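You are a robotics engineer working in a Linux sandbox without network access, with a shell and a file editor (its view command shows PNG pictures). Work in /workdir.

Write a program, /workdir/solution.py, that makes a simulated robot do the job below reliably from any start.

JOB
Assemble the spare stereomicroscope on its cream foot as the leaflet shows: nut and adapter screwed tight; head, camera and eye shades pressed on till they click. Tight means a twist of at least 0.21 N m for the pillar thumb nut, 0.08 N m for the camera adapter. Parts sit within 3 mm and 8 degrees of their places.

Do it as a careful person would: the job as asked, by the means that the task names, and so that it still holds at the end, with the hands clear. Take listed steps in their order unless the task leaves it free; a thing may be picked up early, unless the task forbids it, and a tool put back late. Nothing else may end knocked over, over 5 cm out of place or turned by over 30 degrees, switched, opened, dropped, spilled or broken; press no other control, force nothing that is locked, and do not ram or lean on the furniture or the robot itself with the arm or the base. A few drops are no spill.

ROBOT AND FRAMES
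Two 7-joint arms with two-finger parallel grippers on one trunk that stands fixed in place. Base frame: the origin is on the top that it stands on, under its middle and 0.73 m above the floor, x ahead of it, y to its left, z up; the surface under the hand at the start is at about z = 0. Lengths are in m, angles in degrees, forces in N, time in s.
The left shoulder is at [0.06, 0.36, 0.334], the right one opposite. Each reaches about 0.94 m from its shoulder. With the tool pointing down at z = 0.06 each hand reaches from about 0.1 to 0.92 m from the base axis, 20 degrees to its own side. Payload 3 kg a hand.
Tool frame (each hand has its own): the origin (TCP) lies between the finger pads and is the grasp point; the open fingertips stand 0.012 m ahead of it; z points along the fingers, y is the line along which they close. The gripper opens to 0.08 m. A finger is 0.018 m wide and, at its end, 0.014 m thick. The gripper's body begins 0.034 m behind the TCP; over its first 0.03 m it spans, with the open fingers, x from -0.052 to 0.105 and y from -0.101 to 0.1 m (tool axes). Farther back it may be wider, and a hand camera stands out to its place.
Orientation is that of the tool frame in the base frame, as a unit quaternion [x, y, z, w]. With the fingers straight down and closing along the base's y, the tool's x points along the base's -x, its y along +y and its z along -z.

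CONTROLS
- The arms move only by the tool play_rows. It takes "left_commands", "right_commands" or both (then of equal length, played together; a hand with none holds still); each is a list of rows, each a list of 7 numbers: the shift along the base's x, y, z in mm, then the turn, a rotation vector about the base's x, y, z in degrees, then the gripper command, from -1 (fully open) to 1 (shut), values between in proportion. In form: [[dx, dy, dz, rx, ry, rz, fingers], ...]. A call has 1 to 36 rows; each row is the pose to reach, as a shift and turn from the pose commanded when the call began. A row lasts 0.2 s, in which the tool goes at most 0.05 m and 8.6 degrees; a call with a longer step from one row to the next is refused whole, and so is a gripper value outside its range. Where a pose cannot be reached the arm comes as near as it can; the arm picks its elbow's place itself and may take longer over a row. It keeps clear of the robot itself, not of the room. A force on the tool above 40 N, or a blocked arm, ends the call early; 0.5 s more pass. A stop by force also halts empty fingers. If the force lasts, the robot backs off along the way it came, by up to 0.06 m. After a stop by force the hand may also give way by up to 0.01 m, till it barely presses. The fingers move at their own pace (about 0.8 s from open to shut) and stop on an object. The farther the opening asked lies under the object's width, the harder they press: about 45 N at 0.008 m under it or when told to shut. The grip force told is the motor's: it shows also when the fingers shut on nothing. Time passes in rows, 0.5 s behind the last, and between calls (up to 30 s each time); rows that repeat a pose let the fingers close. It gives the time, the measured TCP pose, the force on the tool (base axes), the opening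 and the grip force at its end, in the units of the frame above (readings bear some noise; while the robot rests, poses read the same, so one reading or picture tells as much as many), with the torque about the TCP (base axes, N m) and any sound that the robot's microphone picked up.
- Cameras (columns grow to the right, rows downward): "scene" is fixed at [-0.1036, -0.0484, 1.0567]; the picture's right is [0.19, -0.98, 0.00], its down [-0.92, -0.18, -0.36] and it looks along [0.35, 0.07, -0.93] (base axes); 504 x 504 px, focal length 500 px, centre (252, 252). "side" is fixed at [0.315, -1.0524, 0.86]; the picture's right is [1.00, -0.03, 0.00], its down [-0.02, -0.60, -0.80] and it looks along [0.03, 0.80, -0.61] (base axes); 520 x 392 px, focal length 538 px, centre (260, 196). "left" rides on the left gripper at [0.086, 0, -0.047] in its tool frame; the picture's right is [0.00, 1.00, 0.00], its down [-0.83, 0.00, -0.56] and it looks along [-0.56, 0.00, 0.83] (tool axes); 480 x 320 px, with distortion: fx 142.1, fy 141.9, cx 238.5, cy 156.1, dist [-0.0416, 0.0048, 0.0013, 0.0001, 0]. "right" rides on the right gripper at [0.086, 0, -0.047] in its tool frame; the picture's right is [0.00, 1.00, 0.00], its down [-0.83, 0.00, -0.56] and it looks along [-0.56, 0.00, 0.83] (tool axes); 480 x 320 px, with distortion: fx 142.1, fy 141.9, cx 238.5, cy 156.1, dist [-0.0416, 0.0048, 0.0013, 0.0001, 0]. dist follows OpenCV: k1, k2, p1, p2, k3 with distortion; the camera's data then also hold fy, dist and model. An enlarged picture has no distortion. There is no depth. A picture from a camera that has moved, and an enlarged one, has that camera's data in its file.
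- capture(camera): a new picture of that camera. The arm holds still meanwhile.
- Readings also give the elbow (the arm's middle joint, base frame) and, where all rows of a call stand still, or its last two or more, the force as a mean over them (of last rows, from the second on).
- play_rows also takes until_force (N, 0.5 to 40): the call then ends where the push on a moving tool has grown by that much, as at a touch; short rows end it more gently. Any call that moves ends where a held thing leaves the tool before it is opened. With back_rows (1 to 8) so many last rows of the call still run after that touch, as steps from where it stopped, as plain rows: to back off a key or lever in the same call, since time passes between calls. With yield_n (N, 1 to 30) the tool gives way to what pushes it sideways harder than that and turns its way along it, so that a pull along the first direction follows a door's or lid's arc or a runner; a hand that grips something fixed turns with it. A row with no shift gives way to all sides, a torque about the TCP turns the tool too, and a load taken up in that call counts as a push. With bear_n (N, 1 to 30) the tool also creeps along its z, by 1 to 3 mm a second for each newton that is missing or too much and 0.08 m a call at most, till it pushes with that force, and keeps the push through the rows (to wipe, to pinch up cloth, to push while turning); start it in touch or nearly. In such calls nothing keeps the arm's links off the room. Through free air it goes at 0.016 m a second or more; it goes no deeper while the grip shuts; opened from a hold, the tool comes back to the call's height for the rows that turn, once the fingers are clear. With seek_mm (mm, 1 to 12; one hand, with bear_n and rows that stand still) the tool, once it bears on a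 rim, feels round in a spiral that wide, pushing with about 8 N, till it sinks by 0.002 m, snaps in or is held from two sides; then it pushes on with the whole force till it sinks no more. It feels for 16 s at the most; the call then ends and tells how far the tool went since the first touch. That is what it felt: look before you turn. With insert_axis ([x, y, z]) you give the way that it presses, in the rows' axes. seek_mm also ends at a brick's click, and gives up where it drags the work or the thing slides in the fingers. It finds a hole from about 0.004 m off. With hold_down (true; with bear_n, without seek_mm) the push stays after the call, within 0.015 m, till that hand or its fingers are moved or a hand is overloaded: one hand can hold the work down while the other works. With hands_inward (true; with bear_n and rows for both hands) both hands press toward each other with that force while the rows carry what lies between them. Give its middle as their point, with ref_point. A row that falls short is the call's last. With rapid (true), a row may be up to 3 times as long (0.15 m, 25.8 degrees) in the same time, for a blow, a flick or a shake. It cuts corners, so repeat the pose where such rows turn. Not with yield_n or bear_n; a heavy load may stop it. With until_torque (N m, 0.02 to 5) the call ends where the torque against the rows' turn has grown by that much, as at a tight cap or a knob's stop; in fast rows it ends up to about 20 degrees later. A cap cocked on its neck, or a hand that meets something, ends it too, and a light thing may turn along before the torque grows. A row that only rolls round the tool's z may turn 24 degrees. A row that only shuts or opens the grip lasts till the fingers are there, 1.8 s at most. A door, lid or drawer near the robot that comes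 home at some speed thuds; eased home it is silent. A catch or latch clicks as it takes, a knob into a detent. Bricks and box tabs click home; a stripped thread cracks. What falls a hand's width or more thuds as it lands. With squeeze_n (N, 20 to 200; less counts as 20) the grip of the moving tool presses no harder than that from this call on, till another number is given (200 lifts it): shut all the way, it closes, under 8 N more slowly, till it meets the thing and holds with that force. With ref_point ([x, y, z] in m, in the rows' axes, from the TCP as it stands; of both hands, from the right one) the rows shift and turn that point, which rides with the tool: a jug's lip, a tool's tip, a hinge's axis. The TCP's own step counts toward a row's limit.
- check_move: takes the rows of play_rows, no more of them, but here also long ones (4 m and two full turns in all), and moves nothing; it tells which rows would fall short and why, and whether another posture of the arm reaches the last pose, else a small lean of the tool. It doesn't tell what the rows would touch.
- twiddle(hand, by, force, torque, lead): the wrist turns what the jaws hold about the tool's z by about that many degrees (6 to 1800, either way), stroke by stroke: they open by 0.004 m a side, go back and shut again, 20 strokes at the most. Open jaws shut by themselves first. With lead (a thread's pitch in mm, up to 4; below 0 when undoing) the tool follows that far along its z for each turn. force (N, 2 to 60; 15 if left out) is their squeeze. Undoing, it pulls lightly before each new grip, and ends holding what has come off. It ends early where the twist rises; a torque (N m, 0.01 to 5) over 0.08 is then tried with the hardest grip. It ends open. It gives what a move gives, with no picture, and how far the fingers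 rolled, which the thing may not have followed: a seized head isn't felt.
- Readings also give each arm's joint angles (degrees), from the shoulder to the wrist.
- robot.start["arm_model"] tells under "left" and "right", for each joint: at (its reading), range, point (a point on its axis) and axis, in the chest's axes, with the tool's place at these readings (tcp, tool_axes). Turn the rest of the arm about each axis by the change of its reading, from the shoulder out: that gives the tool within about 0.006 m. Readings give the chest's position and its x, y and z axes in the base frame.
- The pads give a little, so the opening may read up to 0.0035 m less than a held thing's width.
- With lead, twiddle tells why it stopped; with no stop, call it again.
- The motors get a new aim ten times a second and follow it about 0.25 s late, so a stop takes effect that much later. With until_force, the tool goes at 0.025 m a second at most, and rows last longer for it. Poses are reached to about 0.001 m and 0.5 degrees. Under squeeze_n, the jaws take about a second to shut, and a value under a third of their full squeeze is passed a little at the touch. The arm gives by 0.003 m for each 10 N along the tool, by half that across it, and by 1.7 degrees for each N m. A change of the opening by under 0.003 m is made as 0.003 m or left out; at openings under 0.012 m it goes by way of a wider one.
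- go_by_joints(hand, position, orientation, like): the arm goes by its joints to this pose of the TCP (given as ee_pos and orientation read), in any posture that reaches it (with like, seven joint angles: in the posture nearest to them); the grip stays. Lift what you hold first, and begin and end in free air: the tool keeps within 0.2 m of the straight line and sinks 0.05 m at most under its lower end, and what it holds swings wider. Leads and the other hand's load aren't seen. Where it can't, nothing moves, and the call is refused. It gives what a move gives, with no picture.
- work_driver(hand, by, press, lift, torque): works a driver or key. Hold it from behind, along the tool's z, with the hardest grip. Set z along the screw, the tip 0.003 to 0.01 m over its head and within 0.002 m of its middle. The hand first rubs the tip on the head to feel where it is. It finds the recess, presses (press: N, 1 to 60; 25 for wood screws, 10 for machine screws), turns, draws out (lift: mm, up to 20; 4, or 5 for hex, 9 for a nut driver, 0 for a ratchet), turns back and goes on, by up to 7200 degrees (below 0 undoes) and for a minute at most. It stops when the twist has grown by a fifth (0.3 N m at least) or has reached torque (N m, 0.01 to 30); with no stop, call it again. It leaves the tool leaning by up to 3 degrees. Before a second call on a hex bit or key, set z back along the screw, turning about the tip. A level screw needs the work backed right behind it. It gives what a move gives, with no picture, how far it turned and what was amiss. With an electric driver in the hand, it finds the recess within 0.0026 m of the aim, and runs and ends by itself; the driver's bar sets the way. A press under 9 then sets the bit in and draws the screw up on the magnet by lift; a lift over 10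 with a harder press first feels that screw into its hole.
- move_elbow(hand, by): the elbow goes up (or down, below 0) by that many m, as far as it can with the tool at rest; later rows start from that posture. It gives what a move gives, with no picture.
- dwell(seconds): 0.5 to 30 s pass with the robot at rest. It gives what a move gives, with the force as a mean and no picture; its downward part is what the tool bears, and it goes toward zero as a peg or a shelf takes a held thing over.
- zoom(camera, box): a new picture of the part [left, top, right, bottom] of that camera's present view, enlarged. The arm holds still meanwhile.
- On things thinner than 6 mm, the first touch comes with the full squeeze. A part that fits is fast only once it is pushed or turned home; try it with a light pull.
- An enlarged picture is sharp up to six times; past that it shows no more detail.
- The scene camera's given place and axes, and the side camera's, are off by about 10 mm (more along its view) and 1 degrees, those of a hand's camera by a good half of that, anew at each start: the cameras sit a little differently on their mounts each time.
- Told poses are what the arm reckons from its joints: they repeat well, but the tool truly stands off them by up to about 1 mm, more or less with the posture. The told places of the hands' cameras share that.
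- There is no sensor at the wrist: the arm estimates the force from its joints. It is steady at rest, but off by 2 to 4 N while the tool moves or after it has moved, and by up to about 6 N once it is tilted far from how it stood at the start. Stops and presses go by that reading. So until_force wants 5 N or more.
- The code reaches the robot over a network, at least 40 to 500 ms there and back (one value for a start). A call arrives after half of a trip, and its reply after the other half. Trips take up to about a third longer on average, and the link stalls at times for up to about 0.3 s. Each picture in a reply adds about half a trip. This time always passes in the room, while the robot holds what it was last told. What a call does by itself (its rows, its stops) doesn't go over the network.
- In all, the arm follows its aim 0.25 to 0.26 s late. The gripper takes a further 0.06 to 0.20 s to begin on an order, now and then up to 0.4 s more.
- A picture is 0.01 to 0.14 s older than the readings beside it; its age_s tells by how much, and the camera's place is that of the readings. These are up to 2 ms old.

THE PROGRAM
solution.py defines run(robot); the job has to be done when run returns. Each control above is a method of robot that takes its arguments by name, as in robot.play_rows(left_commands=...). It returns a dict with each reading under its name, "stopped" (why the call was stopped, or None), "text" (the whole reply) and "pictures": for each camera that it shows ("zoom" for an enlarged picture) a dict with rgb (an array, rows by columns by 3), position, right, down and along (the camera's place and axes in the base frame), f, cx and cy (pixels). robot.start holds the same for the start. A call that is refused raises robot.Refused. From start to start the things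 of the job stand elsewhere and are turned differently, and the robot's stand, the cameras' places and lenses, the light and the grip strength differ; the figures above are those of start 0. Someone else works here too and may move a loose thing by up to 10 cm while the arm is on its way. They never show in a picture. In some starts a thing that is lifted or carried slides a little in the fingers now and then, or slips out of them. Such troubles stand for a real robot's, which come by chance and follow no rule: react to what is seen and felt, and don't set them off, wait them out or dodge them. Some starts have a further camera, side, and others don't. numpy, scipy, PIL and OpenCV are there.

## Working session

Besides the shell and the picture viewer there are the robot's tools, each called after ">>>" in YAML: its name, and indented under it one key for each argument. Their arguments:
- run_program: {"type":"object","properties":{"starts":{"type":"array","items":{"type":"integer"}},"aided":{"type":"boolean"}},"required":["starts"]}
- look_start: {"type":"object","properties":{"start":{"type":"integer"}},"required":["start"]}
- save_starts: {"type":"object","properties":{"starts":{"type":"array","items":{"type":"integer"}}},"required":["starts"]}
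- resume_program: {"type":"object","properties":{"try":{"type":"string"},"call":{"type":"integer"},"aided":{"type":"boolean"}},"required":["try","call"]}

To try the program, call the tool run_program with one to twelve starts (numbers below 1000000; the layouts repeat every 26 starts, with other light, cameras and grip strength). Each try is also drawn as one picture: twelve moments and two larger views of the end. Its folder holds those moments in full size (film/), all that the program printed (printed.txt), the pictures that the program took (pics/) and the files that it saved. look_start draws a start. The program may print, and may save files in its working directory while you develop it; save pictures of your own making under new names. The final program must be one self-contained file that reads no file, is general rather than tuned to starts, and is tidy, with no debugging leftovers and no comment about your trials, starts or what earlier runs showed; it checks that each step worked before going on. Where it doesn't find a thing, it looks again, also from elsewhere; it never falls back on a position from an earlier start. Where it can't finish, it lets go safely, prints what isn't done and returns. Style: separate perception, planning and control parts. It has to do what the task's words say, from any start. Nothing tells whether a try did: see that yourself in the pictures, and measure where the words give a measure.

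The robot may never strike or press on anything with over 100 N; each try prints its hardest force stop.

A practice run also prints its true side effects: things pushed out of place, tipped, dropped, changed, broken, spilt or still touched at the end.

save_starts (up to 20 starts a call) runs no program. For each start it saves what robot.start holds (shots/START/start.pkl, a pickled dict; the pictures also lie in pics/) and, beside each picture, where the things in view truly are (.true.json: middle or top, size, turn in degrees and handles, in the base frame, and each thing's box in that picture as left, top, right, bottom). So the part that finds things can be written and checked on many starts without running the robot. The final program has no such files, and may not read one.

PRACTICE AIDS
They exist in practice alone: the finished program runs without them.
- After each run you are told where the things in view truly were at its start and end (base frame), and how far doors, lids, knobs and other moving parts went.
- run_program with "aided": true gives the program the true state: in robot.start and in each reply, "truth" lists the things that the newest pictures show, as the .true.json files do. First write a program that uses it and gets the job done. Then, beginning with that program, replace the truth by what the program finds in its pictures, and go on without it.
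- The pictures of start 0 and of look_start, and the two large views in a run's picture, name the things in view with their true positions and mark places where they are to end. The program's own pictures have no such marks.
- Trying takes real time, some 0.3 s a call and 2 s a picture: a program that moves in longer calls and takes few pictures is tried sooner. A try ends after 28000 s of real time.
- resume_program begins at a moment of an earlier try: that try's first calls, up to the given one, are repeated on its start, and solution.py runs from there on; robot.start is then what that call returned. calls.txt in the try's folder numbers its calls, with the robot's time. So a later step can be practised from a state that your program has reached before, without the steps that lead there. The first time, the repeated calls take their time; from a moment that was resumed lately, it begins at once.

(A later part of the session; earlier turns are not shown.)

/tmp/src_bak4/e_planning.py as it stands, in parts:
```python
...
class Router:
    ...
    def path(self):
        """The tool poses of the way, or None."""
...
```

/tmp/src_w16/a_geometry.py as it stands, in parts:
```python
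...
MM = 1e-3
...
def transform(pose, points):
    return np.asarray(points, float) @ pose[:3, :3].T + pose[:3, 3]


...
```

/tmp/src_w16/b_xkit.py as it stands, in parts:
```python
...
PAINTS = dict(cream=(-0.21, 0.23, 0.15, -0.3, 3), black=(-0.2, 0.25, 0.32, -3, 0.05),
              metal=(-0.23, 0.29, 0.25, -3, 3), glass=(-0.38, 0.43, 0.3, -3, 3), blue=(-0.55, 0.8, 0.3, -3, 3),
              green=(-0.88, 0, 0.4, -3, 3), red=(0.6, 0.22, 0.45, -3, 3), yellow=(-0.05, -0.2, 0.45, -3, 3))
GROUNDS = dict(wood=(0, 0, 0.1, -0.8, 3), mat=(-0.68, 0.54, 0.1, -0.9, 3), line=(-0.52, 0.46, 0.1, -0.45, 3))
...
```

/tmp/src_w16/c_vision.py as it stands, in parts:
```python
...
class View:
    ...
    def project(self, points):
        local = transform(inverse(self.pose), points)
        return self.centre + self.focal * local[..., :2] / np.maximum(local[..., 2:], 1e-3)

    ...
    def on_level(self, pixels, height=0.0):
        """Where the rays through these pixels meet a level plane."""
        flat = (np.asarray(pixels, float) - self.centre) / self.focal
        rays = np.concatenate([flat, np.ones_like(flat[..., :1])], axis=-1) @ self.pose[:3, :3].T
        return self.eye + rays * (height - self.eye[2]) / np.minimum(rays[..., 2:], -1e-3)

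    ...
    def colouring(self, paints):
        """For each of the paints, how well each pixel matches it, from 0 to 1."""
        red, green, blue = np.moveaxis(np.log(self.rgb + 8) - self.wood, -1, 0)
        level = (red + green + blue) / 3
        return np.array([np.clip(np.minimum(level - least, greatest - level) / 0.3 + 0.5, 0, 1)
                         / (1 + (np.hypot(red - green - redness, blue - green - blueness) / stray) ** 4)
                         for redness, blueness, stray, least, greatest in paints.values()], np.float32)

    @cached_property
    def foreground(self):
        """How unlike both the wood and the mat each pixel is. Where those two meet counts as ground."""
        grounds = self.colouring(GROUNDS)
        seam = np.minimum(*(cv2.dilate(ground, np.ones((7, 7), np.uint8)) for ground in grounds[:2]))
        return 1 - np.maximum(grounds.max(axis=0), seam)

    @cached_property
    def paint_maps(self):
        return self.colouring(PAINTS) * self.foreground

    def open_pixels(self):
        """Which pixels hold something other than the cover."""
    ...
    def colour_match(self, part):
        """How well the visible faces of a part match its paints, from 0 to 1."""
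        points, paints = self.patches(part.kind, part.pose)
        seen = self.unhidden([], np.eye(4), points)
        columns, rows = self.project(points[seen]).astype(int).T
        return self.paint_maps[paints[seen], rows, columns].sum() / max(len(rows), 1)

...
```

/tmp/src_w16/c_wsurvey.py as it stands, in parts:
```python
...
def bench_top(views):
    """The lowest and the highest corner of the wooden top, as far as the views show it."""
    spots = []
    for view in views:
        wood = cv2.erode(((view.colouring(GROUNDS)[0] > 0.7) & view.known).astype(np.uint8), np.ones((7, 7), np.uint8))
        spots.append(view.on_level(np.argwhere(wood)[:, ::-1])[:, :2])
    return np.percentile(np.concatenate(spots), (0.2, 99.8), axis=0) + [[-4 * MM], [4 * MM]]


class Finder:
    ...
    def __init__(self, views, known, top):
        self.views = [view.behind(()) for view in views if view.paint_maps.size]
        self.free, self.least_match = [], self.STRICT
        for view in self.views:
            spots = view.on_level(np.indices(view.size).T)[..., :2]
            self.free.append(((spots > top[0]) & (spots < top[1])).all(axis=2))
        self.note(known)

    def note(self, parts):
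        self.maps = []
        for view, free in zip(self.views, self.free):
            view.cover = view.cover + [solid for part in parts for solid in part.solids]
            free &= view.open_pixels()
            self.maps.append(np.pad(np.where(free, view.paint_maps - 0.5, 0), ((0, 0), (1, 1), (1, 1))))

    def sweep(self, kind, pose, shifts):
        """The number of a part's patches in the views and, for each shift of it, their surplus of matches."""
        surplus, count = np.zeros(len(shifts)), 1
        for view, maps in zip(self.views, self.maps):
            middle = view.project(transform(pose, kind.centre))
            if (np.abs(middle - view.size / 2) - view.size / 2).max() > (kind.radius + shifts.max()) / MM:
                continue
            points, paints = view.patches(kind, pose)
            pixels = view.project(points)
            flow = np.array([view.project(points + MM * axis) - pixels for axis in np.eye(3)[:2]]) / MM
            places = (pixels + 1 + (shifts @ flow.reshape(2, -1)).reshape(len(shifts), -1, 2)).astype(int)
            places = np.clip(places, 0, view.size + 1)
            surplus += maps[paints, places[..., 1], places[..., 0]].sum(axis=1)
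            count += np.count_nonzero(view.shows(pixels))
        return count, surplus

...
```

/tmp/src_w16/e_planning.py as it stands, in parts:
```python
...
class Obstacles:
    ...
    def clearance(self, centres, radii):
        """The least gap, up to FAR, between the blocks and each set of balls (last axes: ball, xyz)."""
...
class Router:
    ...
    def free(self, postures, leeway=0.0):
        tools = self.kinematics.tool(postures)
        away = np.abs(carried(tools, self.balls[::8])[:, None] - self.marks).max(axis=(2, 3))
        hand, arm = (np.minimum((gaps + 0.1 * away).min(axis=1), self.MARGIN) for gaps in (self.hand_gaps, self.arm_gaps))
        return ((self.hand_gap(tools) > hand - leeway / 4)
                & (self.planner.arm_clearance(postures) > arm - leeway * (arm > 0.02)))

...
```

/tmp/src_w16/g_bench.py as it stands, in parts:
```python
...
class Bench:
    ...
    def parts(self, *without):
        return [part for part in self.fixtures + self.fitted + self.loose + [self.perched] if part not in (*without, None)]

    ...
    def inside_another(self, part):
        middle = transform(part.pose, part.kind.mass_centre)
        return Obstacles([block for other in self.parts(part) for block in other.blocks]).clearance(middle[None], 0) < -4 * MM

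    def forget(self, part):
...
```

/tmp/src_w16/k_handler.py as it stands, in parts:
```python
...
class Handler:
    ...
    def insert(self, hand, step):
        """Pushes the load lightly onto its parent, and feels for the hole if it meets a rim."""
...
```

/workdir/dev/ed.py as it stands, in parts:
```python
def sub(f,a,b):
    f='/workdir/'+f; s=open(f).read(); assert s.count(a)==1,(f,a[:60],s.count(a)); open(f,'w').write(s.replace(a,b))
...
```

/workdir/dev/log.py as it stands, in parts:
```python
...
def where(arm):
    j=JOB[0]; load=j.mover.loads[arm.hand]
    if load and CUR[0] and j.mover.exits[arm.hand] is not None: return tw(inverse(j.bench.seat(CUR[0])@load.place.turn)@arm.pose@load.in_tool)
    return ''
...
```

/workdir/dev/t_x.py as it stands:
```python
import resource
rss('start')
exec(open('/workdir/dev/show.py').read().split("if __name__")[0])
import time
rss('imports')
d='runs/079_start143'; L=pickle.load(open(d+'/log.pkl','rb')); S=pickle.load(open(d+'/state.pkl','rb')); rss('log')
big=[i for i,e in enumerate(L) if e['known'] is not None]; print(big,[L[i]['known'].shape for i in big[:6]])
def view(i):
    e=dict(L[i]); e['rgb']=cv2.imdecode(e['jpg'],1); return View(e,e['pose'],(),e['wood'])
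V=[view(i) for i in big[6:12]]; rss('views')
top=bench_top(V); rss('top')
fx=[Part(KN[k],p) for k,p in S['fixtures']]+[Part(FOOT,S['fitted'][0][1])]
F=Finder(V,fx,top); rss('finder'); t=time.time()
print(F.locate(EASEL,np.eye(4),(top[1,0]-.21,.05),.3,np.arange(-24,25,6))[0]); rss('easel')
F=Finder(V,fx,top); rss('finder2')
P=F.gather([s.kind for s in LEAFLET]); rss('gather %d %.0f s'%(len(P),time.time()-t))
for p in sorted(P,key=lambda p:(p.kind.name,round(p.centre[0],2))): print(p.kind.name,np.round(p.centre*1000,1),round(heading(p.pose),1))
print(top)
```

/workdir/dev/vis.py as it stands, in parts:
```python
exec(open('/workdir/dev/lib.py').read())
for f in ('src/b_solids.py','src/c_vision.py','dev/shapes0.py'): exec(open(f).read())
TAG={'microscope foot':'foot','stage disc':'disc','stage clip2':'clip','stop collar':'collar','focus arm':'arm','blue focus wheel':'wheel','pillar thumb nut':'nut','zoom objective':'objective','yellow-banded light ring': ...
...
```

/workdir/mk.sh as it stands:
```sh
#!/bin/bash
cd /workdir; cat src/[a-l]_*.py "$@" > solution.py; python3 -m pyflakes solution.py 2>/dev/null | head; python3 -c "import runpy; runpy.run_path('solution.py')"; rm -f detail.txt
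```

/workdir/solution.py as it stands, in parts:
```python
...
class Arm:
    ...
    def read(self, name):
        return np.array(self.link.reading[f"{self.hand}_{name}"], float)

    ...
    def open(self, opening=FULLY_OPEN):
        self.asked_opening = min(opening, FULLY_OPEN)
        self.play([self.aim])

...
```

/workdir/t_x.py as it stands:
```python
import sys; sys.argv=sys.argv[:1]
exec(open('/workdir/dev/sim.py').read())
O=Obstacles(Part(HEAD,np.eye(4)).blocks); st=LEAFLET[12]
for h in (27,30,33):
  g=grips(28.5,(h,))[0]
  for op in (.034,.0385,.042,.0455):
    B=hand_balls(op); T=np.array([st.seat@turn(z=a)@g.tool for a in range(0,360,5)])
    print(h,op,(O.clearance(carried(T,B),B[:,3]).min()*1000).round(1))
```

```bash
cd /workdir && cat dev/ed.py && python3 - <<'E'
import sys; sys.path.insert(0,'dev')
from ed import sub
sub('src/c_vision.py','''        """How unlike both the wood and the mat each pixel is. Where those two meet counts as ground."""
        grounds = self.colouring(GROUNDS)
        seam = np.minimum(*(cv2.dilate(ground, np.ones((7, 7), np.uint8)) for ground in grounds[:2]))
        return 1 - np.maximum(grounds.max(axis=0), seam)

    @cached_property
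    def paint_maps(self):
        return self.colouring(PAINTS) * self.foreground
''','''        """How unlike both the wood and the mat each pixel is. Where those two meet counts as ground."""
        grounds = list(self.colouring(GROUNDS))
        seam = np.minimum(*(cv2.dilate(ground, np.ones((7, 7), np.uint8)) for ground in grounds[:2]))
        return 1 - reduce(np.maximum, grounds, seam)

    @cached_property
    def paint_maps(self):
        """How well each pixel of the foreground matches each of the parts' paints, in per cent."""
        return np.array([np.int8(100 * match * self.foreground + 0.5) for match in self.colouring(PAINTS)])
''')
sub('src/c_vision.py','''        """For each of the paints, how well each pixel matches it, from 0 to 1."""
        red, green, blue = np.moveaxis(np.log(self.rgb + 8) - self.wood, -1, 0)
        level = (red + green + blue) / 3
        return np.array([np.clip(np.minimum(level - least, greatest - level) / 0.3 + 0.5, 0, 1)
                         / (1 + (np.hypot(red - green - redness, blue - green - blueness) / stray) ** 4)
                         for redness, blueness, stray, least, greatest in paints.values()], np.float32)
''','''        """Yields for each of the paints how well each pixel matches it, from 0 to 1."""
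        red, green, blue = np.moveaxis(np.log(self.rgb + 8) - self.wood, -1, 0)
        level = (red + green + blue) / 3
        for redness, blueness, stray, least, greatest in paints.values():
            yield (np.clip(np.minimum(level - least, greatest - level) / 0.3 + 0.5, 0, 1)
                   / (1 + (np.hypot(red - green - redness, blue - green - blueness) / stray) ** 4))
''')
sub('src/c_vision.py','''.sum() / max(len(rows), 1)''','''.sum() / 100 / max(len(rows), 1)''')
sub('src/c_wsurvey.py','''        wood = cv2.erode(((view.colouring(GROUNDS)[0] > 0.7) & view.known).astype(np.uint8), np.ones((7, 7), np.uint8))
        spots.append(view.on_level(np.argwhere(wood)[:, ::-1])[:, :2])
''','''        wood = cv2.erode(np.uint8((next(view.colouring(GROUNDS)) > 0.7) & view.known), np.ones((7, 7), np.uint8))
        spots.append(view.on_level(np.argwhere(wood)[::7, ::-1])[:, :2])
''')
sub('src/c_wsurvey.py','''        self.free, self.least_match = [], self.STRICT
        for view in self.views:
            spots = view.on_level(np.indices(view.size).T)[..., :2]
            self.free.append(((spots > top[0]) & (spots < top[1])).all(axis=2))
        self.note(known)
''','''        corners = np.array([(top[x, 0], top[y, 1], 0) for x, y in ((0, 0), (0, 1), (1, 1), (1, 0))])
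        self.free = [cv2.fillConvexPoly(np.zeros_like(view.known, np.uint8), np.int32(view.project(corners)), 1) > 0
                     for view in self.views]
        self.least_match = self.STRICT
        self.note(known)
''')
sub('src/c_wsurvey.py','''np.where(free, view.paint_maps - 0.5, 0)''','''np.where(free, view.paint_maps - 50, 0)''')
sub('src/c_wsurvey.py','''places[..., 0]].sum(axis=1)''','''places[..., 0]].sum(axis=1) / 100''')
sub('src/g_bench.py','''        middle = transform(part.pose, part.kind.mass_centre)
        return Obstacles([block for other in self.parts(part) for block in other.blocks]).clearance(middle[None], 0) < -4 * MM
''','''        others = Obstacles([block for other in self.parts(part) for block in other.blocks])
        return others.clearance(transform(part.pose, part.kind.mass_centre)[None], 0) < -4 * MM
''')
E
sed -n 1,30p src/a_geometry.py; grep -n "PAINTS\|GROUNDS" -A4 src/b_*.py | head -40
```

```text
def sub(f,a,b):
    f='/workdir/'+f; s=open(f).read(); assert s.count(a)==1,(f,a[:60],s.count(a)); open(f,'w').write(s.replace(a,b))
def between(f,a,b,new):
    f='/workdir/'+f; s=open(f).read(); assert s.count(a)==1,(f,a[:60],s.count(a)); i=s.index(a); j=s.index(b,i+len(a)) if b else len(s); open(f,'w').write(s[:i]+new+s[j:])
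"""Assembles the stereomicroscope on its foot, in the leaflet's order.

Perception fits solid models of the parts to the hand cameras' pictures. Planning chooses hands, grips and routes
among what was found. Control plays them, and checks each step by look, feel and sound before the job goes on.
"""
import copy
import itertools
from collections import Counter
from contextlib import suppress
from dataclasses import dataclass, field, replace
from functools import cache, cached_property

import cv2
import numpy as np
from scipy.optimize import least_squares
from scipy.spatial import ConvexHull
from scipy.spatial.transform import Rotation

MM = 1e-3
HANDS = ("left", "right")


class Trouble(Exception):
    """A step did not go as planned; the message says what was seen or felt."""


class Surprise(Trouble):
    """A trouble which shows that the things on the bench are not all where they were thought to be."""


src/b_xkit.py:3:PAINTS = dict(cream=(-0.21, 0.23, 0.15, -0.3, 3), black=(-0.2, 0.25, 0.32, -3, 0.05),
src/b_xkit.py-4-              metal=(-0.23, 0.29, 0.25, -3, 3), glass=(-0.38, 0.43, 0.3, -3, 3), blue=(-0.55, 0.8, 0.3, -3, 3),
src/b_xkit.py-5-              green=(-0.88, 0, 0.4, -3, 3), red=(0.6, 0.22, 0.45, -3, 3), yellow=(-0.05, -0.2, 0.45, -3, 3))
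src/b_xkit.py:6:GROUNDS = dict(wood=(0, 0, 0.1, -0.8, 3), mat=(-0.68, 0.54, 0.1, -0.9, 3), line=(-0.52, 0.46, 0.1, -0.45, 3))
src/b_xkit.py-7-
src/b_xkit.py-8-
src/b_xkit.py-9-@dataclass(eq=False)
src/b_xkit.py-10-class Grip:
--
src/b_xkit.py:63:        paints = [list(PAINTS).index(solid.paint) for solid in self.solids]
src/b_xkit.py-64-        return np.concatenate(patches), np.repeat(paints, [len(patch) for patch in patches])
src/b_xkit.py-65-
src/b_xkit.py-66-    @cached_property
src/b_xkit.py-67-    def mass_centre(self):
```

```bash
cd /workdir && sed -i 's/^from functools import cache, cached_property$/from functools import cache, cached_property, reduce/' src/a_geometry.py && head -20 dev/show.py | cut -c1-160; export OMP_NUM_THREADS=1 OPENBLAS_NUM_THREADS=1; ./mk.sh; python3 dev/t_x.py > /tmp/after.txt; diff -y -W 150 /tmp/before.txt /tmp/after.txt
```

```text
import sys,os,pickle,glob; sys.path.insert(0,'/workdir'); os.chdir('/workdir')
from tools_m import montage, Image
for f in sorted(glob.glob('src/[a-l]_*.py')): exec(open(f).read())
np.set_printoptions(suppress=True,linewidth=220,precision=2)
KN={k.name:k for k in list(globals().values()) if isinstance(k,Kind)}
def tw(T): t=twist_between(np.eye(4),T); return np.append(t[:3]/MM,np.degrees(t[3:])).round(1)
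def overlay(e,scale=1,gain=1.3,label=True):
    v=View(e,e['pose']); im=cv2.resize(np.clip(255*(e['rgb']/255*gain)**.75,0,255).astype('u1'),None,fx=scale,fy=scale,interpolation=cv2.INTER_CUBIC)
    parts=[Part(KN[n],p) for n,p in dict(e['items']).items()]
    for p in parts:
        v.cover=[s for o in parts if o is not p for s in o.solids]
        for u,w in (v.outline(p.kind.solids,p.pose,9)[1].reshape(-1,2)*scale).astype(int): im[w:w+2,u:u+2]=(255,0,0)
    if label: cv2.putText(im,e['tag'],(4,14),0,.5,(255,255,0),1)
    return im
def load(run): return pickle.load(open(glob.glob(f'runs/{int(run):03d}_*')[0]+'/log.pkl','rb'))
if __name__=='__main__' and len(sys.argv)>2:
    L=load(sys.argv[1]); tags=sys.argv[2].split(',')
    sel=[dict(e,tag=f"{i} {e['tag']}") for i,e in enumerate(L) if e['tag'] in tags or tags==['all'] or str(i) in tags]
    sel=eval('sel['+(sys.argv[3] if len(sys.argv)>3 else ':')+']'); cols=int(sys.argv[4]) if len(sys.argv)>4 else 4; sc=float(sys.argv[5]) if len(sys.argv)>5 el
    print(len(L),len(sel)); montage([overlay(e,sc) for e in sel[:24]],cols,'m.png')
start 10 peak 10								start 10 peak 10
imports 100 peak 99								imports 100 peak 99
log 144 peak 144								log 144 peak 144
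[0, 1, 2, 3, 4, 5, 18, 19, 20, 21, 22, 23, 53, 54, 55, 56, 57, 58] [(8		[0, 1, 2, 3, 4, 5, 18, 19, 20, 21, 22, 23, 53, 54, 55, 56, 57, 58] [(8
views 274 peak 274								views 274 peak 274
top 266 peak 338							  |	top 282 peak 283
finder 505 peak 505							  |	finder 325 peak 325
0.0										0.0
easel 487 peak 625							  |	easel 320 peak 458
finder2 612 peak 625							  |	finder2 355 peak 458
gather 18 40 s 507 peak 625						  |	gather 18 40 s 357 peak 458
binocular head [316.6 -52.   34.5] -53.2					binocular head [316.6 -52.   34.5] -53.2
camera [ 324.2 -181.    16.9] 0.0						camera [ 324.2 -181.    16.9] 0.0
camera adapter [ 327.9 -277.6   14.1] 71.5					camera adapter [ 327.9 -277.6   14.1] 71.5
eye shade [  80.7 -199.8    8.6] -0.0						eye shade [  80.7 -199.8    8.6] -0.0
eye shade [ 225.1 -315.2    8.6] 0.0						eye shade [ 225.1 -315.2    8.6] 0.0
eyepiece [ 98.8 -61.1  24.6] -0.0						eyepiece [ 98.8 -61.1  24.6] -0.0
eyepiece [ 252.1 -217.3   24.6] -0.0						eyepiece [ 252.1 -217.3   24.6] -0.0
focus arm [447.4 438.9  23.7] 16.6						focus arm [447.4 438.9  23.7] 16.6
focus wheel [207.2 348.7  10.1] -0.0						focus wheel [207.2 348.7  10.1] -0.0
focus wheel [293.1 526.7  10. ] -0.0						focus wheel [293.1 526.7  10. ] -0.0
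light ring [137.2   5.3  17.4] 0.0						light ring [137.2   5.3  17.4] 0.0
pillar thumb nut [215.    8.6   9.4] 0.0					pillar thumb nut [215.    8.6   9.4] 0.0
stage clip [ 66.6 236.3   8.8] 138.8						stage clip [ 66.6 236.3   8.8] 138.8
stage clip [283.8 381.9   8.8] 48.8						stage clip [283.8 381.9   8.8] 48.8
stage disc [331.8 282.6   4.4] 0.0						stage disc [331.8 282.6   4.4] 0.0
stop collar [119.9 142.   11.8] 137.3						stop collar [119.9 142.   11.8] 137.3
zoom objective [ 167.8 -123.7   43.6] -0.0					zoom objective [ 167.8 -123.7   43.6] -0.0
zoom ring [ 185.  -211.3    9.9] -0.0						zoom ring [ 185.  -211.3    9.9] -0.0
[[-0.08 -0.62]									[[-0.08 -0.62]
 [ 0.68  0.69]]									 [ 0.68  0.69]]
```

```bash
cd /workdir && cat dev/s.sh; dev/s.sh 79 2>&1 | cut -c1-220 | head -80
```

```text
#!/bin/bash
# s.sh run : short digest of a run's log
for f in /workdir/runs/$(printf %03d $1)_start*/detail.txt; do echo $f; awk '/^== step/{s=$3} {print s":"$0}' $f | grep -a ":!!\|^:cal.*False\|follow True\|HEAD OFF\|set down\|seek\|EXAM\|FORCE\|ROUTE.*False\|would meet" | grep -av "calls \|# .*play_rows *{'the" | sed -E 's/ +/ /g; s/the commanded pose is now the measured one//; s/was held up: stopped in row . \((left|right) hand\)//' | cut -c1-${W:-110}; 
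awk '/^== step/{s=$3} /bears_out/{n=NF; if($(n-2)<0.35||$n<0.3) printf "[%s %s %s %s] ",s,$1,$(n-2),$n} END{print ""}' $f; done
/workdir/runs/079_start143/detail.txt
2: set down right [ 520. -300. 0. 0. 0. 0.]
3:!! stop collar: the stop collar is not where it was
3: EXAM stop collar [59, 60, 61] up [-0. 0. 1.] [ 460. -378. 12.]
17:HEAD OFFSET [ 0.1 -0.2 0. 0. 0. -0.5]
17:!! The microscope is assembled.
[3 v52 0.01 0.17] [5 v78 0.32 0.91] 
/workdir/runs/079_start144/detail.txt

/workdir/runs/079_start145/detail.txt
17:HEAD OFFSET [0.7 2.4 0. 0. 0. 0. ]
17:HEAD OFFSET [ 0.3 -0. 0. 0. 0. -0.4]
17:!! The microscope is assembled.

/workdir/runs/079_start146/detail.txt
9:!! zoom objective: the zoom objective is not where it was
9: EXAM zoom objective [105, 106, 107] up [0. 0. 1.] [178. 69. 44.]
11: seek 556 [ 0.8 1.4 1.8 -0. 0.3 0. ] [ 0.7 -0.5 -1.7]
12: set down left [280.5 200. 14.1 0. -90. 0. ]
12: seek 610 [-3. 0.3 5.2 -0.2 1.2 0.1] [-0.2 1.1 -0.9]
12: seek 613 [-3.5 -0.9 5. -0. 0.6 1.1] [-4.6 -1.4 6.5]
12:!! camera adapter: the camera adapter stays 6 mm above its seat
12: seek 628 [-2.5 1. 5.2 -0. 1.3 0.2] [1.2 1.3 1.4]
12: seek 631 [-3.5 2.6 4.7 -0.4 0.5 1.4] [0.2 3.2 6.4]
17:HEAD OFFSET [-1.4 1.1 0. 0. 0. 0.3]
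17:!! The microscope is assembled.
[5 v62 0.33 0.96] [9 v99 0.04 0.07] 
/workdir/runs/079_start147/detail.txt
0:!! stage disc: the right arm : the held thing left the tool; 
0: EXAM stage disc [29, 30, 31] up [ 0. -0. 1.] [191. 27. 4.]
2:!! stage clip: the right arm : the held thing left the tool; 
2: EXAM stage clip [55, 56, 57] up [-0.03 1. -0. ] [133. 28. 8.]
2: set down left [526.1 359.2 3.6 26. 0. 0. ]
2:!! stage clip: the left arm was held up: stopped in row 31 (left hand): the held thing left the tool; 
2: EXAM stage clip [66, 67] up [-0. -1. 0.] [ 22. -34. 8.]
2: EXAM stage clip [68, 69, 70] up [-0.13 0.99 0.01] [520. 309. 7.]
2: set down left [ 346.1 -400.8 3.6 26. 0. 0. ]
4:!! focus arm: the right arm : the held thing left the tool; 
4: EXAM focus arm [97, 98, 99] up [-0. 0. 1.] [399. 203. 24.]
5:!! pillar thumb nut: the right arm was held up: stopped in row 14 (right hand): the held thing left the tool
5: EXAM pillar thumb nut [115, 116, 117] up [-0. 0. -1.] [333. 49. 10.]
5:!! pillar thumb nut: the left hand has no room for this grip on the pillar thumb nut
5: set down left [409.5 220. 15. 0. -90. 0. ]
16:!! eye shade: the right arm : the held thing left the tool; 
16: EXAM eye shade [223, 224, 225] up [ 0. -0. -1.] [ 421. -167. 9.]
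17: set down right [ 202.1 120. 21.1 0. -102. 0. ]
17:HEAD OFFSET [-2. 1.4 0. 0. 0. 0.7]
17:HEAD OFFSET [-0.8 0.6 0. 0. 0. 0.7]
17:!! The microscope is assembled.

/workdir/runs/079_start148/detail.txt

/workdir/runs/079_start149/detail.txt
2: set down left [506.1 280. 0. 0. 0. 0. ]
17:HEAD OFFSET [-2. 2.3 0. 0. 0. 0.6]
17:HEAD OFFSET [-1. 0.4 0. 0. 0. 0.9]
17:!! The microscope is assembled.

/workdir/runs/079_start150/detail.txt
0:follow True [318.4 165.8 0. -0. -0. 144.1]
0: set down right [ 326.1 -400. 0. 0. 0. 0. ]
0:follow True [337. 189.7 0. -0. -0. 126.9]
0:follow True [344.2 198.6 0. -0. -0. 121.2]
0:follow True [357.1 167. 0. -0. -0. 102.4]
0:follow True [372.7 174.5 0. -0. -0. 94. ]
2: set down right [ 306.1 -400. 0. 0. 0. 0. ]
2: seek 442 [-1.3 -0. -0.6 -0.4 -0.5 -0.3] [1.9 1.5 1.3]
5:!! pillar thumb nut: the left hand has no room for this grip on the pillar thumb nut
5: set down left [ 340. -400. 0. 0. 0. 0.]
12: seek 801 [-2.5 0.6 5. -0.2 0.5 -0. ] [ 0. -0.1 -0.6]
17: seek 984 [ 0.8 0.5 0.4 -0. 0. -1.6] [3.9 0.8 8.4]
17:HEAD OFFSET [-0.2 1.3 0. 0. 0. -3.3]
17:HEAD OFFSET [ 0.1 1. 0. 0. 0. -0. ]
17:!! The microscope is assembled.

/workdir/runs/079_start151/detail.txt
2: set down right [246.1 180. 0. 0. 0. 0. ]
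6:!! focus wheel: the right arm : the held thing left the tool; 
6: EXAM focus wheel [84, 85, 86] up [ 0. -0. -1.] [372. 35. 10.]
6: seek 427 [-0.8 -2. -3.6 0.7 -0.6 -0.1] [ 1.8 -3.7 -1.8]
```

```bash
cd /workdir && cat src/k_handler.py src/l_job.py
```

```text
# ======================================================================================
# Control: taking, fitting, pressing and screwing
# ======================================================================================

class Handler:
    """Does the hands' work, and checks by look and feel that each piece of it came off."""

    STROKE = 160

    def __init__(self, mover, observer):
        self.mover, self.observer, self.bench, self.link = mover, observer, mover.bench, mover.link

    def reach(self, hand, grip, approach, part, step):
        """Puts the open fingers round a part, after measuring it from afar and from close by."""
        arm, way, views = self.mover.arms[hand], approach.way, []

        def measured_tool(margin):
            views.append(self.observer.look(hand, part.centre, part.kind.radius + margin))
            if part is self.bench.perched:
                self.observer.find_on_seat(views[-1], step)
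            else:
                self.observer.find_loose(views, part, 0.015 if len(views) == 1 else 0)
            tools = [along(part.pose @ approach.turn @ grip.tool, way, back) for back in (0, 0.02, 0.04)]
            if self.mover.planner(hand, part).hand_clearance(tools, HAND_BALLS).min() < 0:
                raise Trouble(f"the {hand} hand has no room for this grip on the {part.kind.name}")
            return tools[0]

        arm.asked_opening = approach.dock.opening(grip)
        self.mover.arrive(hand, approach)
        tool = measured_tool(0.025)
        hover = ((transform(part.pose, part.kind.hull) - tool[:3, 3]) @ way).max() + 0.028
        arm.move(along(tool, way, hover))
        tool = measured_tool(0.01)
        self.mover.exits[hand] = along(tool, way, approach.dock.length)
        arm.move(arm.steered(along(tool, way, hover - 0.008)))
        arm.touch(tool, 8, 0.005)
        if gap(arm.pose, tool) > 4 * MM:
            raise Surprise(f"the fingers met something on their way to the {part.kind.name}")

    def grasp(self, hand, grip, name):
        arm = self.mover.arms[hand]
        opening = arm.asked_opening
        arm.close()
        if not arm.grasps(grip.width):
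            closed = arm.opening
            arm.open(opening)
            raise Surprise(f"the fingers closed to {closed / MM:.0f} mm, which does not fit the {name}")

    def pick(self, transfer, part, step):
        hand, arm = transfer.hand, self.mover.arms[transfer.hand]
        self.reach(hand, transfer.grip, transfer.pick, part, step)
        in_tool = inverse(arm.pose) @ part.pose @ transfer.pick.turn
        self.grasp(hand, transfer.grip, part.kind.name)
        self.bench.forget(part)
        self.mover.loads[hand] = Load(part, transfer.grip, in_tool, in_tool, transfer.place)
        self.mover.withdraw(hand)

    def check_hold(self, hand):
        load = self.mover.loads[hand]
        if not self.mover.arms[hand].grasps(load.grip.width):
            raise Surprise(f"the {load.part.kind.name} is no longer between the fingers")

    def release(self, hand, gape):
        self.mover.arms[hand].open(self.mover.arms[hand].opening + gape)
        self.mover.loads[hand] = None
        self.mover.withdraw(hand)

    def set_down(self, hand):
        """Leaves the held part on the table, at the place planned for it."""
        arm, load = self.mover.arms[hand], self.mover.loads[hand]
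        self.mover.arrive(hand, load.place)
        self.check_hold(hand)
        self.observer.find_load(hand)
        tool = load.place.dock.pose @ load.place.turn @ inverse(load.in_tool)
        arm.move(along(tool, UP, 0.025))
        arm.touch(along(tool, UP, -0.008), 6)
        load.part.pose = load.place.landing
        self.bench.loose.append(load.part)
        self.release(hand, load.place.dock.gape)

    def shove(self, shove, part, force):
        """Pushes a part over the table with shut fingers, no harder than `force`. Returns where it should be then."""
        arm, start, end = self.mover.arms[shove.hand], shove.path[0], shove.path[-1]
        arm.asked_opening = 0.0
        self.mover.arrive(shove.hand, shove.approach)
        arm.touch(start, 10, 0.005)
        if gap(arm.pose, start) > 6 * MM:
            raise Surprise(f"the fingers met something on their way behind the {part.kind.name}")
        arm.touch(end, force, 0.005)
        done = 1 - gap(arm.pose, end) / gap(start, end)
        arm.move(start)
        self.mover.withdraw(shove.hand)
        arm.asked_opening = FULLY_OPEN
        return blend(part.pose, shove.change @ part.pose, done)

    def aim_at_seat(self, hand, step, height):
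        """The tool pose that holds the load so many mm above its seat."""
        load = self.mover.loads[hand]
        return self.bench.seat(step) @ load.place.turn @ mm(z=height) @ inverse(load.in_tool)

    def height(self, hand, step):
        """How many mm the load is above its seat."""
        return (inverse(self.bench.seat(step)) @ self.mover.arms[hand].pose @ self.mover.loads[hand].in_tool)[2, 3] / MM

    def bring(self, hand, step):
        """Holds the load just short of its parent, in line with its seat."""
        arm, load = self.mover.arms[hand], self.mover.loads[hand]
        self.mover.arrive(hand, load.place)
        self.check_hold(hand)
        self.observer.find_load(hand)
        mouth = transform(self.bench.seat(step), (0, 0, step.entry * MM))
        views = [self.observer.look(hand, mouth - 0.02 * UP, 0.1)]
        self.observer.find_assembly(views[0])
        self.observer.find_seat(views, step, True)
        arm.move(self.aim_at_seat(hand, step, step.entry + 16))
        self.observer.find_load(hand)
        mouth = transform(self.bench.seat(step), (0, 0, (step.entry - 10) * MM))
        held = transform(arm.pose @ load.in_tool, step.kind.centre)
        views.append(self.observer.look(hand, (mouth + held) / 2, step.kind.radius + 0.02))
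        self.observer.find_seat(views, step, False)
        self.check_hold(hand)
        for height in (9, 4):
            arm.move(arm.steered(self.aim_at_seat(hand, step, step.entry + height)))

    def insert(self, hand, step):
        """Pushes the load lightly onto its parent, and feels for the hole if it meets a rim."""
        arm, way = self.mover.arms[hand], self.bench.seat(step)[:3, 2]
        goal, enough = (step.stop, 60) if step.action == "slide" else (-5, step.stop + 2.5)
        for attempt in range(3):
            if attempt:
                arm.seek(-way)
            arm.touch(self.aim_at_seat(hand, step, goal), 7, 0.002)
            self.check_hold(hand)
            if step.action == "screw" and self.height(hand, step) < step.stop - 4:
                raise Trouble(f"the {step.kind.name} has gone down beside its thread")
            if self.height(hand, step) < enough:
                return
        raise Trouble(f"the {step.kind.name} stays {self.height(hand, step):.0f} mm above its seat")

    def press(self, hand, step, clicks):
        """Pushes harder and harder till there have been more clicks than `clicks`."""
        for force in np.append(np.arange(10, step.effort, 4), [step.effort] * 2):
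            if self.link.clicks == clicks:
                self.mover.arms[hand].feel(self.aim_at_seat(hand, step, -14), float(force), 0.002)
        if self.link.clicks == clicks:
            raise Trouble(f"the {step.kind.name} did not click")

    def mount(self, hand, step):
        """Fits the load and lets go of it."""
        self.bring(hand, step)
        clicks = self.link.clicks
        self.insert(hand, step)
        if step.action == "press":
            self.press(hand, step, clicks)
        self.release(hand, self.mover.loads[hand].place.dock.gape)

    def inspect(self, hand, step):
        """Looks at this step's part on its parent. Returns its pose relative to its seat."""
        self.bench.perched = self.bench.perched or Part(step.kind, self.bench.seat(step))
        self.observer.find_assembly(self.observer.look(hand, self.bench.perched.centre - 0.02 * UP, 0.1))
        centre = transform(self.bench.seat(step), step.kind.centre)
        self.observer.find_on_seat(self.observer.look(hand, centre, step.kind.radius + 0.035), step)
        return inverse(self.bench.seat(step)) @ self.bench.perched.pose

    def steady_head(self, hand, grip, approach, offset):
        """Takes hold of the head from the side and brings it back from an offset to its place."""
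        arm, head = self.mover.arms[hand], self.bench.find(HEAD)
        arm.asked_opening = approach.dock.opening(grip)
        self.mover.arrive(hand, approach)
        tool = head.pose @ grip.tool
        arm.move(along(tool, approach.way, 0.03))
        arm.touch(tool, 7)
        if gap(arm.pose, tool) > 4 * MM:
            raise Surprise("the fingers met something on their way to the head")
        self.grasp(hand, grip, head.kind.name)
        self.mover.steadying = hand
        goal = head.pose @ inverse(offset)
        arm.follow([pose @ inverse(head.pose) @ arm.aim for pose in fine_path([head.pose, goal], MM, 3)[1:]])
        swing = goal @ inverse(head.pose)
        self.bench.move_from(head, swing)
        self.bench.head_turn, self.mover.exits[hand] = 0.0, swing @ self.mover.exits[hand]

    def free_head(self):
        hand, self.mover.steadying = self.mover.steadying, None
        if hand:
            self.release(hand, 0.02)

    def screw(self, hand, approach, step):
        """Turns a part that sits on its thread, centring the hand anew for each stroke. Tells whether it got tight."""
        arm = self.mover.arms[hand]
        self.reach(hand, SCREWING_GRIPS[step.kind], approach, self.bench.perched, step)
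        height = np.clip((inverse(self.bench.seat(step)) @ self.bench.perched.pose)[2, 3] / MM, 0, step.stop)
        centred, opening, tight = arm.aim, arm.asked_opening, False
        for turns in np.arange(0, height / step.pitch + 2.5, self.STROKE / 360):
            arm.unwind(centred @ mm(z=min(turns * step.pitch, height)), self.STROKE / 2)
            tight = arm.twiddle(self.STROKE, step.effort, step.pitch)
            arm.open(opening)
            if tight:
                break
        self.mover.withdraw(hand)
        self.free_head()
        return tight


# ======================================================================================
# The job
# ======================================================================================

class Job:
    ATTEMPTS = 12
    EASY = 6.5          # the cost up to which the work at a seat leaves the arms room to spare
    AWKWARD = 11        # the cost of a transfer from which it is worth making way for a better one

    def __init__(self, robot):
        self.bench = Bench()
        self.mover = Mover(Link(robot), self.bench)
        self.observer = Observer(self.mover)
        self.surveyor = Surveyor(self.mover, self.observer)
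        self.handler = Handler(self.mover, self.observer)
        self.troubles, self.attempted, self.relayed = [], None, []
        self.offered = False    # whether the present step's part has been taken toward its seat
        self.tolerated = 16     # the foot's misplacement up to which it is left as it stands

    def penalty(self, hand, grip):
        """What speaks against a hand and a grip from the troubles of the present step."""
        surplus = sum(1 if hand == other else -1 for other, _ in self.troubles)
        return 3 * max(surplus, 0) + 3 * sum(grip is used for _, used in self.troubles)

    def holder(self):
        return next((hand for hand, load in self.mover.loads.items() if load), None)

    def plan_fetch(self, part, step, *without):
        """The best transfer of a part to its seat, or None. A part to be pressed has to be held near its axis."""
        perched, choices = part is self.bench.perched, part.kind.grips
        source = replace(seat_dock(step, part.pose), depth=0.0) if perched else table_dock(part)
        if part.toppled and not perched:
            choices = choices + [grip for grip in spare_grips(part.kind)
                                 if step.action != "press" or np.hypot(*grip.tool[:2, 3]) < 0.016]
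        return best_transfer(self.mover.planners(part, *without), choices, source,
                             [seat_dock(step, self.bench.seat(step))], self.penalty)

    def plan_relay(self, part, spots, *without):
        """The best transfer of a part to one of the spots, the right way up or else as near to that as can be; or None."""
        kind, source, planners = part.kind, table_dock(part), self.mover.planners(part, *without)
        spare = [grip for grip in spare_grips(kind) if source.over_table(grip).any()]
        for rest in [kind.usual_rest] + [rest for rest in kind.rests[1:] if rest[2, 2] > part.pose[2, 2] - 0.1]:
            best = None
            for targets in spot_docks(spots, kind, rest):
                transfer = best_transfer(planners, kind.grips + spare, source, targets, self.penalty)
                if transfer and (not best or transfer.cost < best.cost - 2):
                    best = transfer
                if best and best.cost < self.AWKWARD:
                    break
            if best:
                return best
        return None

    def redirect(self, hand, docks):
        """Plans anew where a hand takes its load, as it holds it now. Tells whether one of the docks will do."""
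        load, planner = self.mover.loads[hand], self.mover.planner(hand)
        grip = Grip(inverse(load.in_tool), load.grip.width, 0.0)
        place = next(filter(None, (best_approach(planner, grip, dock) for dock in docks)), None)
        load.place = place or load.place
        return bool(place)

    def put_down(self, hand):
        kind, spots = self.mover.loads[hand].part.kind, free_spots(self.bench)
        places = (dock for rest in kind.rests for docks in spot_docks(spots, kind, rest) for dock in docks)
        if not self.redirect(hand, places):
            raise Trouble(f"there is no place to put the {kind.name} down")
        self.handler.set_down(hand)

    def next_move(self, part, step, *without):
        """The transfer that best takes a part toward its seat, straight or by way of the table, and the whole cost."""
        straight = self.plan_fetch(part, step, *without)
        options = [(straight.cost if straight else np.inf, straight)]
        spots = free_spots(self.bench) if options[0][0] > self.AWKWARD else []
        while relay := spots and self.plan_relay(part, spots, *without):
            landed = Part(part.kind, relay.place.landing)
            after = self.plan_fetch(landed, step, part, *without)
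            if after or part.toppled:
                options.append((relay.cost + (after.cost if after else 25) + 15 * self.relayed.count(part), relay))
                break
            spots.remove(min(spots, key=lambda spot: np.linalg.norm(spot - landed.centre[:2])))
        return min(options, key=lambda option: option[0])

    def in_the_way(self, part, step, limit):
        """The loose parts without which a part would get toward its seat for less than `limit`, the worst first."""
        others = [other for other in self.bench.loose if other is not part]
        cost, transfer = self.next_move(part, step, *others)
        if cost >= limit:
            return []
        hindrances = {}
        for other in others:
            planner = self.mover.planner(transfer.hand, part, *(rest for rest in others if rest is not other))
            hindered = best_transfer({transfer.hand: planner}, [transfer.grip], transfer.pick.dock, [transfer.place.dock],
                                     self.penalty)
            hindrances[other] = hindered.cost - transfer.cost if hindered else np.inf
        return sorted((other for other in others if hindrances[other] > 2), key=hindrances.get, reverse=True)

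    def choose(self, step):
        """The part to move next for this step, and its transfer if it has one."""
        self.bench.reseat()
        parts = [self.bench.perched] if self.bench.perched else [p for p in self.bench.loose if p.kind is step.kind]
        cost, transfer, part = min(((*self.next_move(part, step), part) for part in sorted(parts, key=lambda p: p.toppled)),
                                   key=lambda option: option[0])
        for hindered in parts if cost > self.AWKWARD + 4 else ():
            for other in self.in_the_way(hindered, step, cost - 8):
                relay = self.relayed.count(other) < 2 and self.plan_relay(other, free_spots(self.bench))
                if relay and relay.cost < cost - 4:
                    return other, relay
        return part, transfer

    def push_clear(self, part, step):
        """Shoves a part to where it can be taken. One that is out of reach for that too is looked for anew."""
        planners = self.mover.planners(part)
        if part is self.bench.perched or not list(seat_costs(planners, step, self.bench.seat(step))):
            raise Trouble(f"no hand can get at the seat of the {part.kind.name}")
        shove = best_shove(self.mover.planners(), planners, self.bench, part)
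        if not shove:
            self.bench.forget(part)
            raise Surprise(f"no hand can take the {part.kind.name} where it lies")
        part.pose = self.handler.shove(shove, part, 10)
        self.observer.examine(part, 0.03)
        if part not in self.bench.loose:
            raise Surprise(f"the {part.kind.name} has rolled away")

    def carry(self, transfer, part, step):
        """Picks a part up, and sets it down again if it is bound for the table. Tells whether it is still held."""
        self.attempted = transfer.hand, transfer.grip
        self.handler.pick(transfer, part, step)
        if transfer.place.dock.fall is not None:
            self.relayed.append(part)
            self.handler.set_down(transfer.hand)
        return bool(self.holder())

    def workable(self):
        """Rehearses the steps to come with the foot as it stands. Tells whether the hands can do them with ease."""
        if abs(wrap(90 - heading(self.bench.foot.pose), 180)) > 15:
            return False
        mover = self.mover.without_loose_parts()
        bench = mover.bench

        def screwing_costs(step, part):
            helpers = [(0, planner) for planner in mover.planners().values()] if step.parent is not HEAD else (
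                (cost, mover.planner(other_hand(hand), other_posture=approach.inner))
                for cost, hand, _, approach in steadying_options(mover.planners(), bench.find(HEAD)))
            return (cost + turning.cost for cost, planner in helpers if (turning := best_turning(planner, step, part)))

        for step in LEAFLET[len(bench.fitted) - 1:]:
            seat = bench.seat(step)
            needs = [seat_costs(mover.planners(), step, seat)]
            if step.action == "screw":
                needs.append(screwing_costs(step, Part(step.kind, seat @ mm(z=step.stop))))
            if not all(any(cost < self.EASY for cost in costs) for costs in needs):
                return False
            bench.fitted.append(Part(step.kind, seat))
        return True

    def plan_foot(self, mover, home):
        return best_foot_shove(mover.planners(), mover.planners(*mover.bench.fitted), mover.bench, home)

    def clear_foot(self, step, home):
        """Takes away a part that hinders the foot's next shove. Tells whether there was one to take."""
        shove = self.plan_foot(self.mover.without_loose_parts(), home)
        if not shove:
            return False
        foot, fingers = joined(self.bench.fitted, self.bench.foot.pose), carried(np.array(shove.path), hand_balls(0.0))
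        room = {part: min(room_beside([part], foot, shove.change), Obstacles(part.blocks).clearance(fingers, 0.02).min())
                for part in self.bench.loose}
        spots = [spot for spot in free_spots(self.bench) if gap(shift(*spot), shove.change @ foot.pose) > 0.2]
        for part in sorted(room, key=room.get):
            relay = spots and room[part] < 0.02 and self.relayed.count(part) < 2 and self.plan_relay(part, spots)
            if relay:
                self.carry(relay, part, step)
                return True
        return False

    def arrange_foot(self, step):
        """Pushes the foot till it stands square in the work zone, unless the hands can do all the work where it is."""
        bench, home = self.bench, self.bench.foot.pose
        if misplacement(home) > self.tolerated and not self.workable():
            for _ in range(20):
                shove = self.plan_foot(self.mover, home)
                if shove:
                    bench.foot.pose = self.handler.shove(shove, bench.foot, 26)
                    bench.reseat()
                    self.surveyor.measure_foot()
                if misplacement(bench.foot.pose) < 16 or not shove and (self.workable() or not self.clear_foot(step, home)):
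                    break
        self.tolerated = misplacement(bench.foot.pose) + 10

    def at_hand(self, step):
        """Whether the place of a part for this step is known."""
        return any(part.kind is step.kind and part not in self.bench.fitted for part in self.surveyor.known())

    def search(self, step):
        """Scans the table till there is a part to go on with. One that has been at its seat and is nowhere on the
        table is taken to be still there, till a close look tells otherwise."""
        for _ in OTHER_PLACES:
            self.surveyor.review()
            if self.offered and step.kind in self.surveyor.missing() and not (self.holder() or self.bench.perched):
                self.offered = not self.at_hand(step)
                self.bench.perched = Part(step.kind, self.bench.seat(step))
            if self.at_hand(step):
                return
        raise Trouble(f"the {step.kind.name} is not to be seen anywhere")

    def fetch(self, step):
        """Takes a part for this step with a hand that can bring it to its seat, after any moves that this needs."""
        if not self.at_hand(step):
            self.search(step)
        self.arrange_foot(step)
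        for _ in range(8):
            part, transfer = self.choose(step)
            if not transfer:
                self.push_clear(part, step)
            elif self.carry(transfer, part, step):
                return
        raise Trouble(f"the {step.kind.name} gets no nearer to its seat")

    def steady_head(self, offset, step=None):
        """Takes the head from its side and sets it right, so that the other hand has room for a step's screwing."""
        options = steadying_options(self.mover.planners(), self.bench.find(HEAD))
        for _, hand, grip, approach in sorted(options, key=lambda option: option[0] + self.penalty(*option[1:3])):
            planner = self.mover.planner(other_hand(hand), self.bench.perched, other_posture=approach.inner)
            if step is None or best_turning(planner, step, self.bench.perched):
                self.attempted = hand, grip
                return self.handler.steady_head(hand, grip, approach, offset)
        raise Trouble("no hand can steady the head")

    def tighten(self, step):
        """Screws the perched part down. Returns the hand that did it."""
        if step.parent is HEAD:
            self.steady_head(turn(z=self.bench.head_turn), step)
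        part, grip = self.bench.perched, SCREWING_GRIPS[step.kind]
        options = [(approach.cost + self.penalty(hand, grip), hand, approach)
                   for hand, planner in self.mover.planners(part).items()
                   for approach in [best_turning(planner, step, part)] if approach]
        if not options:
            raise Trouble(f"no hand can turn the {step.kind.name}")
        _, hand, approach = min(options, key=lambda option: option[0])
        if not self.handler.screw(hand, approach, step):
            self.handler.inspect(hand, step)
            raise Trouble(f"the {step.kind.name} turns without getting tight")
        return hand

    def place(self, step):
        """Puts this step's part on its parent. Returns the hand that did it."""
        if not self.holder():
            self.fetch(step)
        hand, self.offered = self.holder(), True
        self.handler.mount(hand, step)
        return hand

    def attempt(self, step):
        if step.action == "press":
            self.place(step)
            return
        if step.action != "screw":
            hand = self.place(step)
        else:
            if not self.bench.perched:
                self.handler.inspect(self.place(step), step)
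            hand = self.tighten(step)
        offset = self.handler.inspect(hand, step)
        askew = abs(wrap(heading(offset), step.kind.period)) if step.kind.period else 0
        if offset[2, 3] > 2.8 * MM or max(angle_between(offset[:3, 2], UP), askew) > 6:
            raise Trouble(f"the {step.kind.name} sits {offset[2, 3] / MM:.0f} mm high and {askew:.0f} degrees off")

    def free_hands(self):
        """Gets the hands out of their docks. Returns the hand, if any, that left its load in its dock."""
        emptied = None
        for hand, arm in self.mover.arms.items():
            load, docked = self.mover.loads[hand], self.mover.exits[hand] is not None
            if hand != self.mover.steadying:
                self.mover.withdraw(hand)
            if load and not arm.grasps(load.grip.width):
                self.mover.loads[hand], emptied = None, hand if docked else None
        self.handler.free_head()
        return emptied

    def over_seat(self, hand, step):
        aside = (inverse(self.bench.seat(step)) @ self.mover.arms[hand].pose)[:2, 3]
        return np.linalg.norm(aside) < step.kind.radius + 0.02

    def recover(self, step, trouble):
        """Finds out how things stand after a trouble. A part that would not go in twice is put down for a new grip."""
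        emptied = self.free_hands()
        if emptied and self.over_seat(emptied, step):
            with suppress(Surprise):
                self.handler.inspect(emptied, step)
        if isinstance(trouble, Surprise):
            self.search(step)
        hand = self.holder()
        if hand:
            load = self.mover.loads[hand]
            load.failures += 1
            if load.failures > 1 or load.part.kind is not step.kind or not self.redirect(
                    hand, [seat_dock(step, self.bench.seat(step))]):
                self.put_down(hand)

    def prepare(self):
        self.mover.lift_hands()
        for _ in range(3):
            try:
                return self.surveyor.explore()
            except Trouble as trouble:
                print(f"Looking over the bench: {trouble}")
        raise Trouble("the bench could not be surveyed")

    def do(self, step):
        self.troubles, self.attempted, self.relayed, self.offered, last = [], None, [], False, None
        for _ in range(self.ATTEMPTS):
            try:
                if last:
                    self.recover(step, last)
                self.attempt(step)
            except Trouble as trouble:
                print(f"{step.kind.name}: {trouble}")
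                self.troubles += [self.attempted] if self.attempted else []
                self.attempted, last = None, trouble
            else:
                self.bench.fitted.append(Part(step.kind, self.bench.seat(step)))
                self.bench.perched = None
                return
        raise Trouble(f"the {step.kind.name} could not be fitted")

    def centre_head(self):
        """Looks whether the pressing has pushed or turned the head aside in its loose fit, and sets it right."""
        for attempt in range(4):
            offset, head = self.observer.head_offset(), self.bench.find(HEAD)
            carried = self.bench.fitted[self.bench.fitted.index(head):]
            centres = transform(inverse(head.pose), [part.centre for part in carried])
            miss = np.linalg.norm(transform(offset, centres) - centres, axis=1).max() / MM
            if miss < (2, 2, 2.5, 3)[attempt]:
                return
            if attempt < 3:
                with suppress(Trouble):
                    self.steady_head(offset)
                self.free_hands()
        raise Trouble(f"the head stays {miss:.0f} mm beside its place")

    def let_go(self):
        """Puts down what is still held and takes both arms away, as far as that can be done safely."""
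        with suppress(Trouble):
            self.free_hands()
            if self.holder():
                self.put_down(self.holder())
        for hand in HANDS:
            with suppress(Trouble):
                self.mover.park(hand)

    def run(self):
        try:
            self.prepare()
            for step in LEAFLET:
                self.do(step)
            self.centre_head()
            print("The microscope is assembled.")
        except Trouble as trouble:
            left = [step.kind.name for step in LEAFLET[max(len(self.bench.fitted) - 1, 0):]]
            print(f"Stopped: {trouble}. Not fitted: {', '.join(left) or 'nothing'}.")
        self.let_go()


def run(robot):
    Job(robot).run()
```

```bash
cd /workdir && ./mk.sh dev/log.py && awk 'length > 124 {print FILENAME": "FNR}' src/*.py; python3 -c "import ast;ast.parse(open('solution.py').read())" && grep -c truth solution.py; free -m | head -2
```

```text
3
               total        used        free      shared  buff/cache   available
Mem:            3984         423        3285          13         526        3561
```

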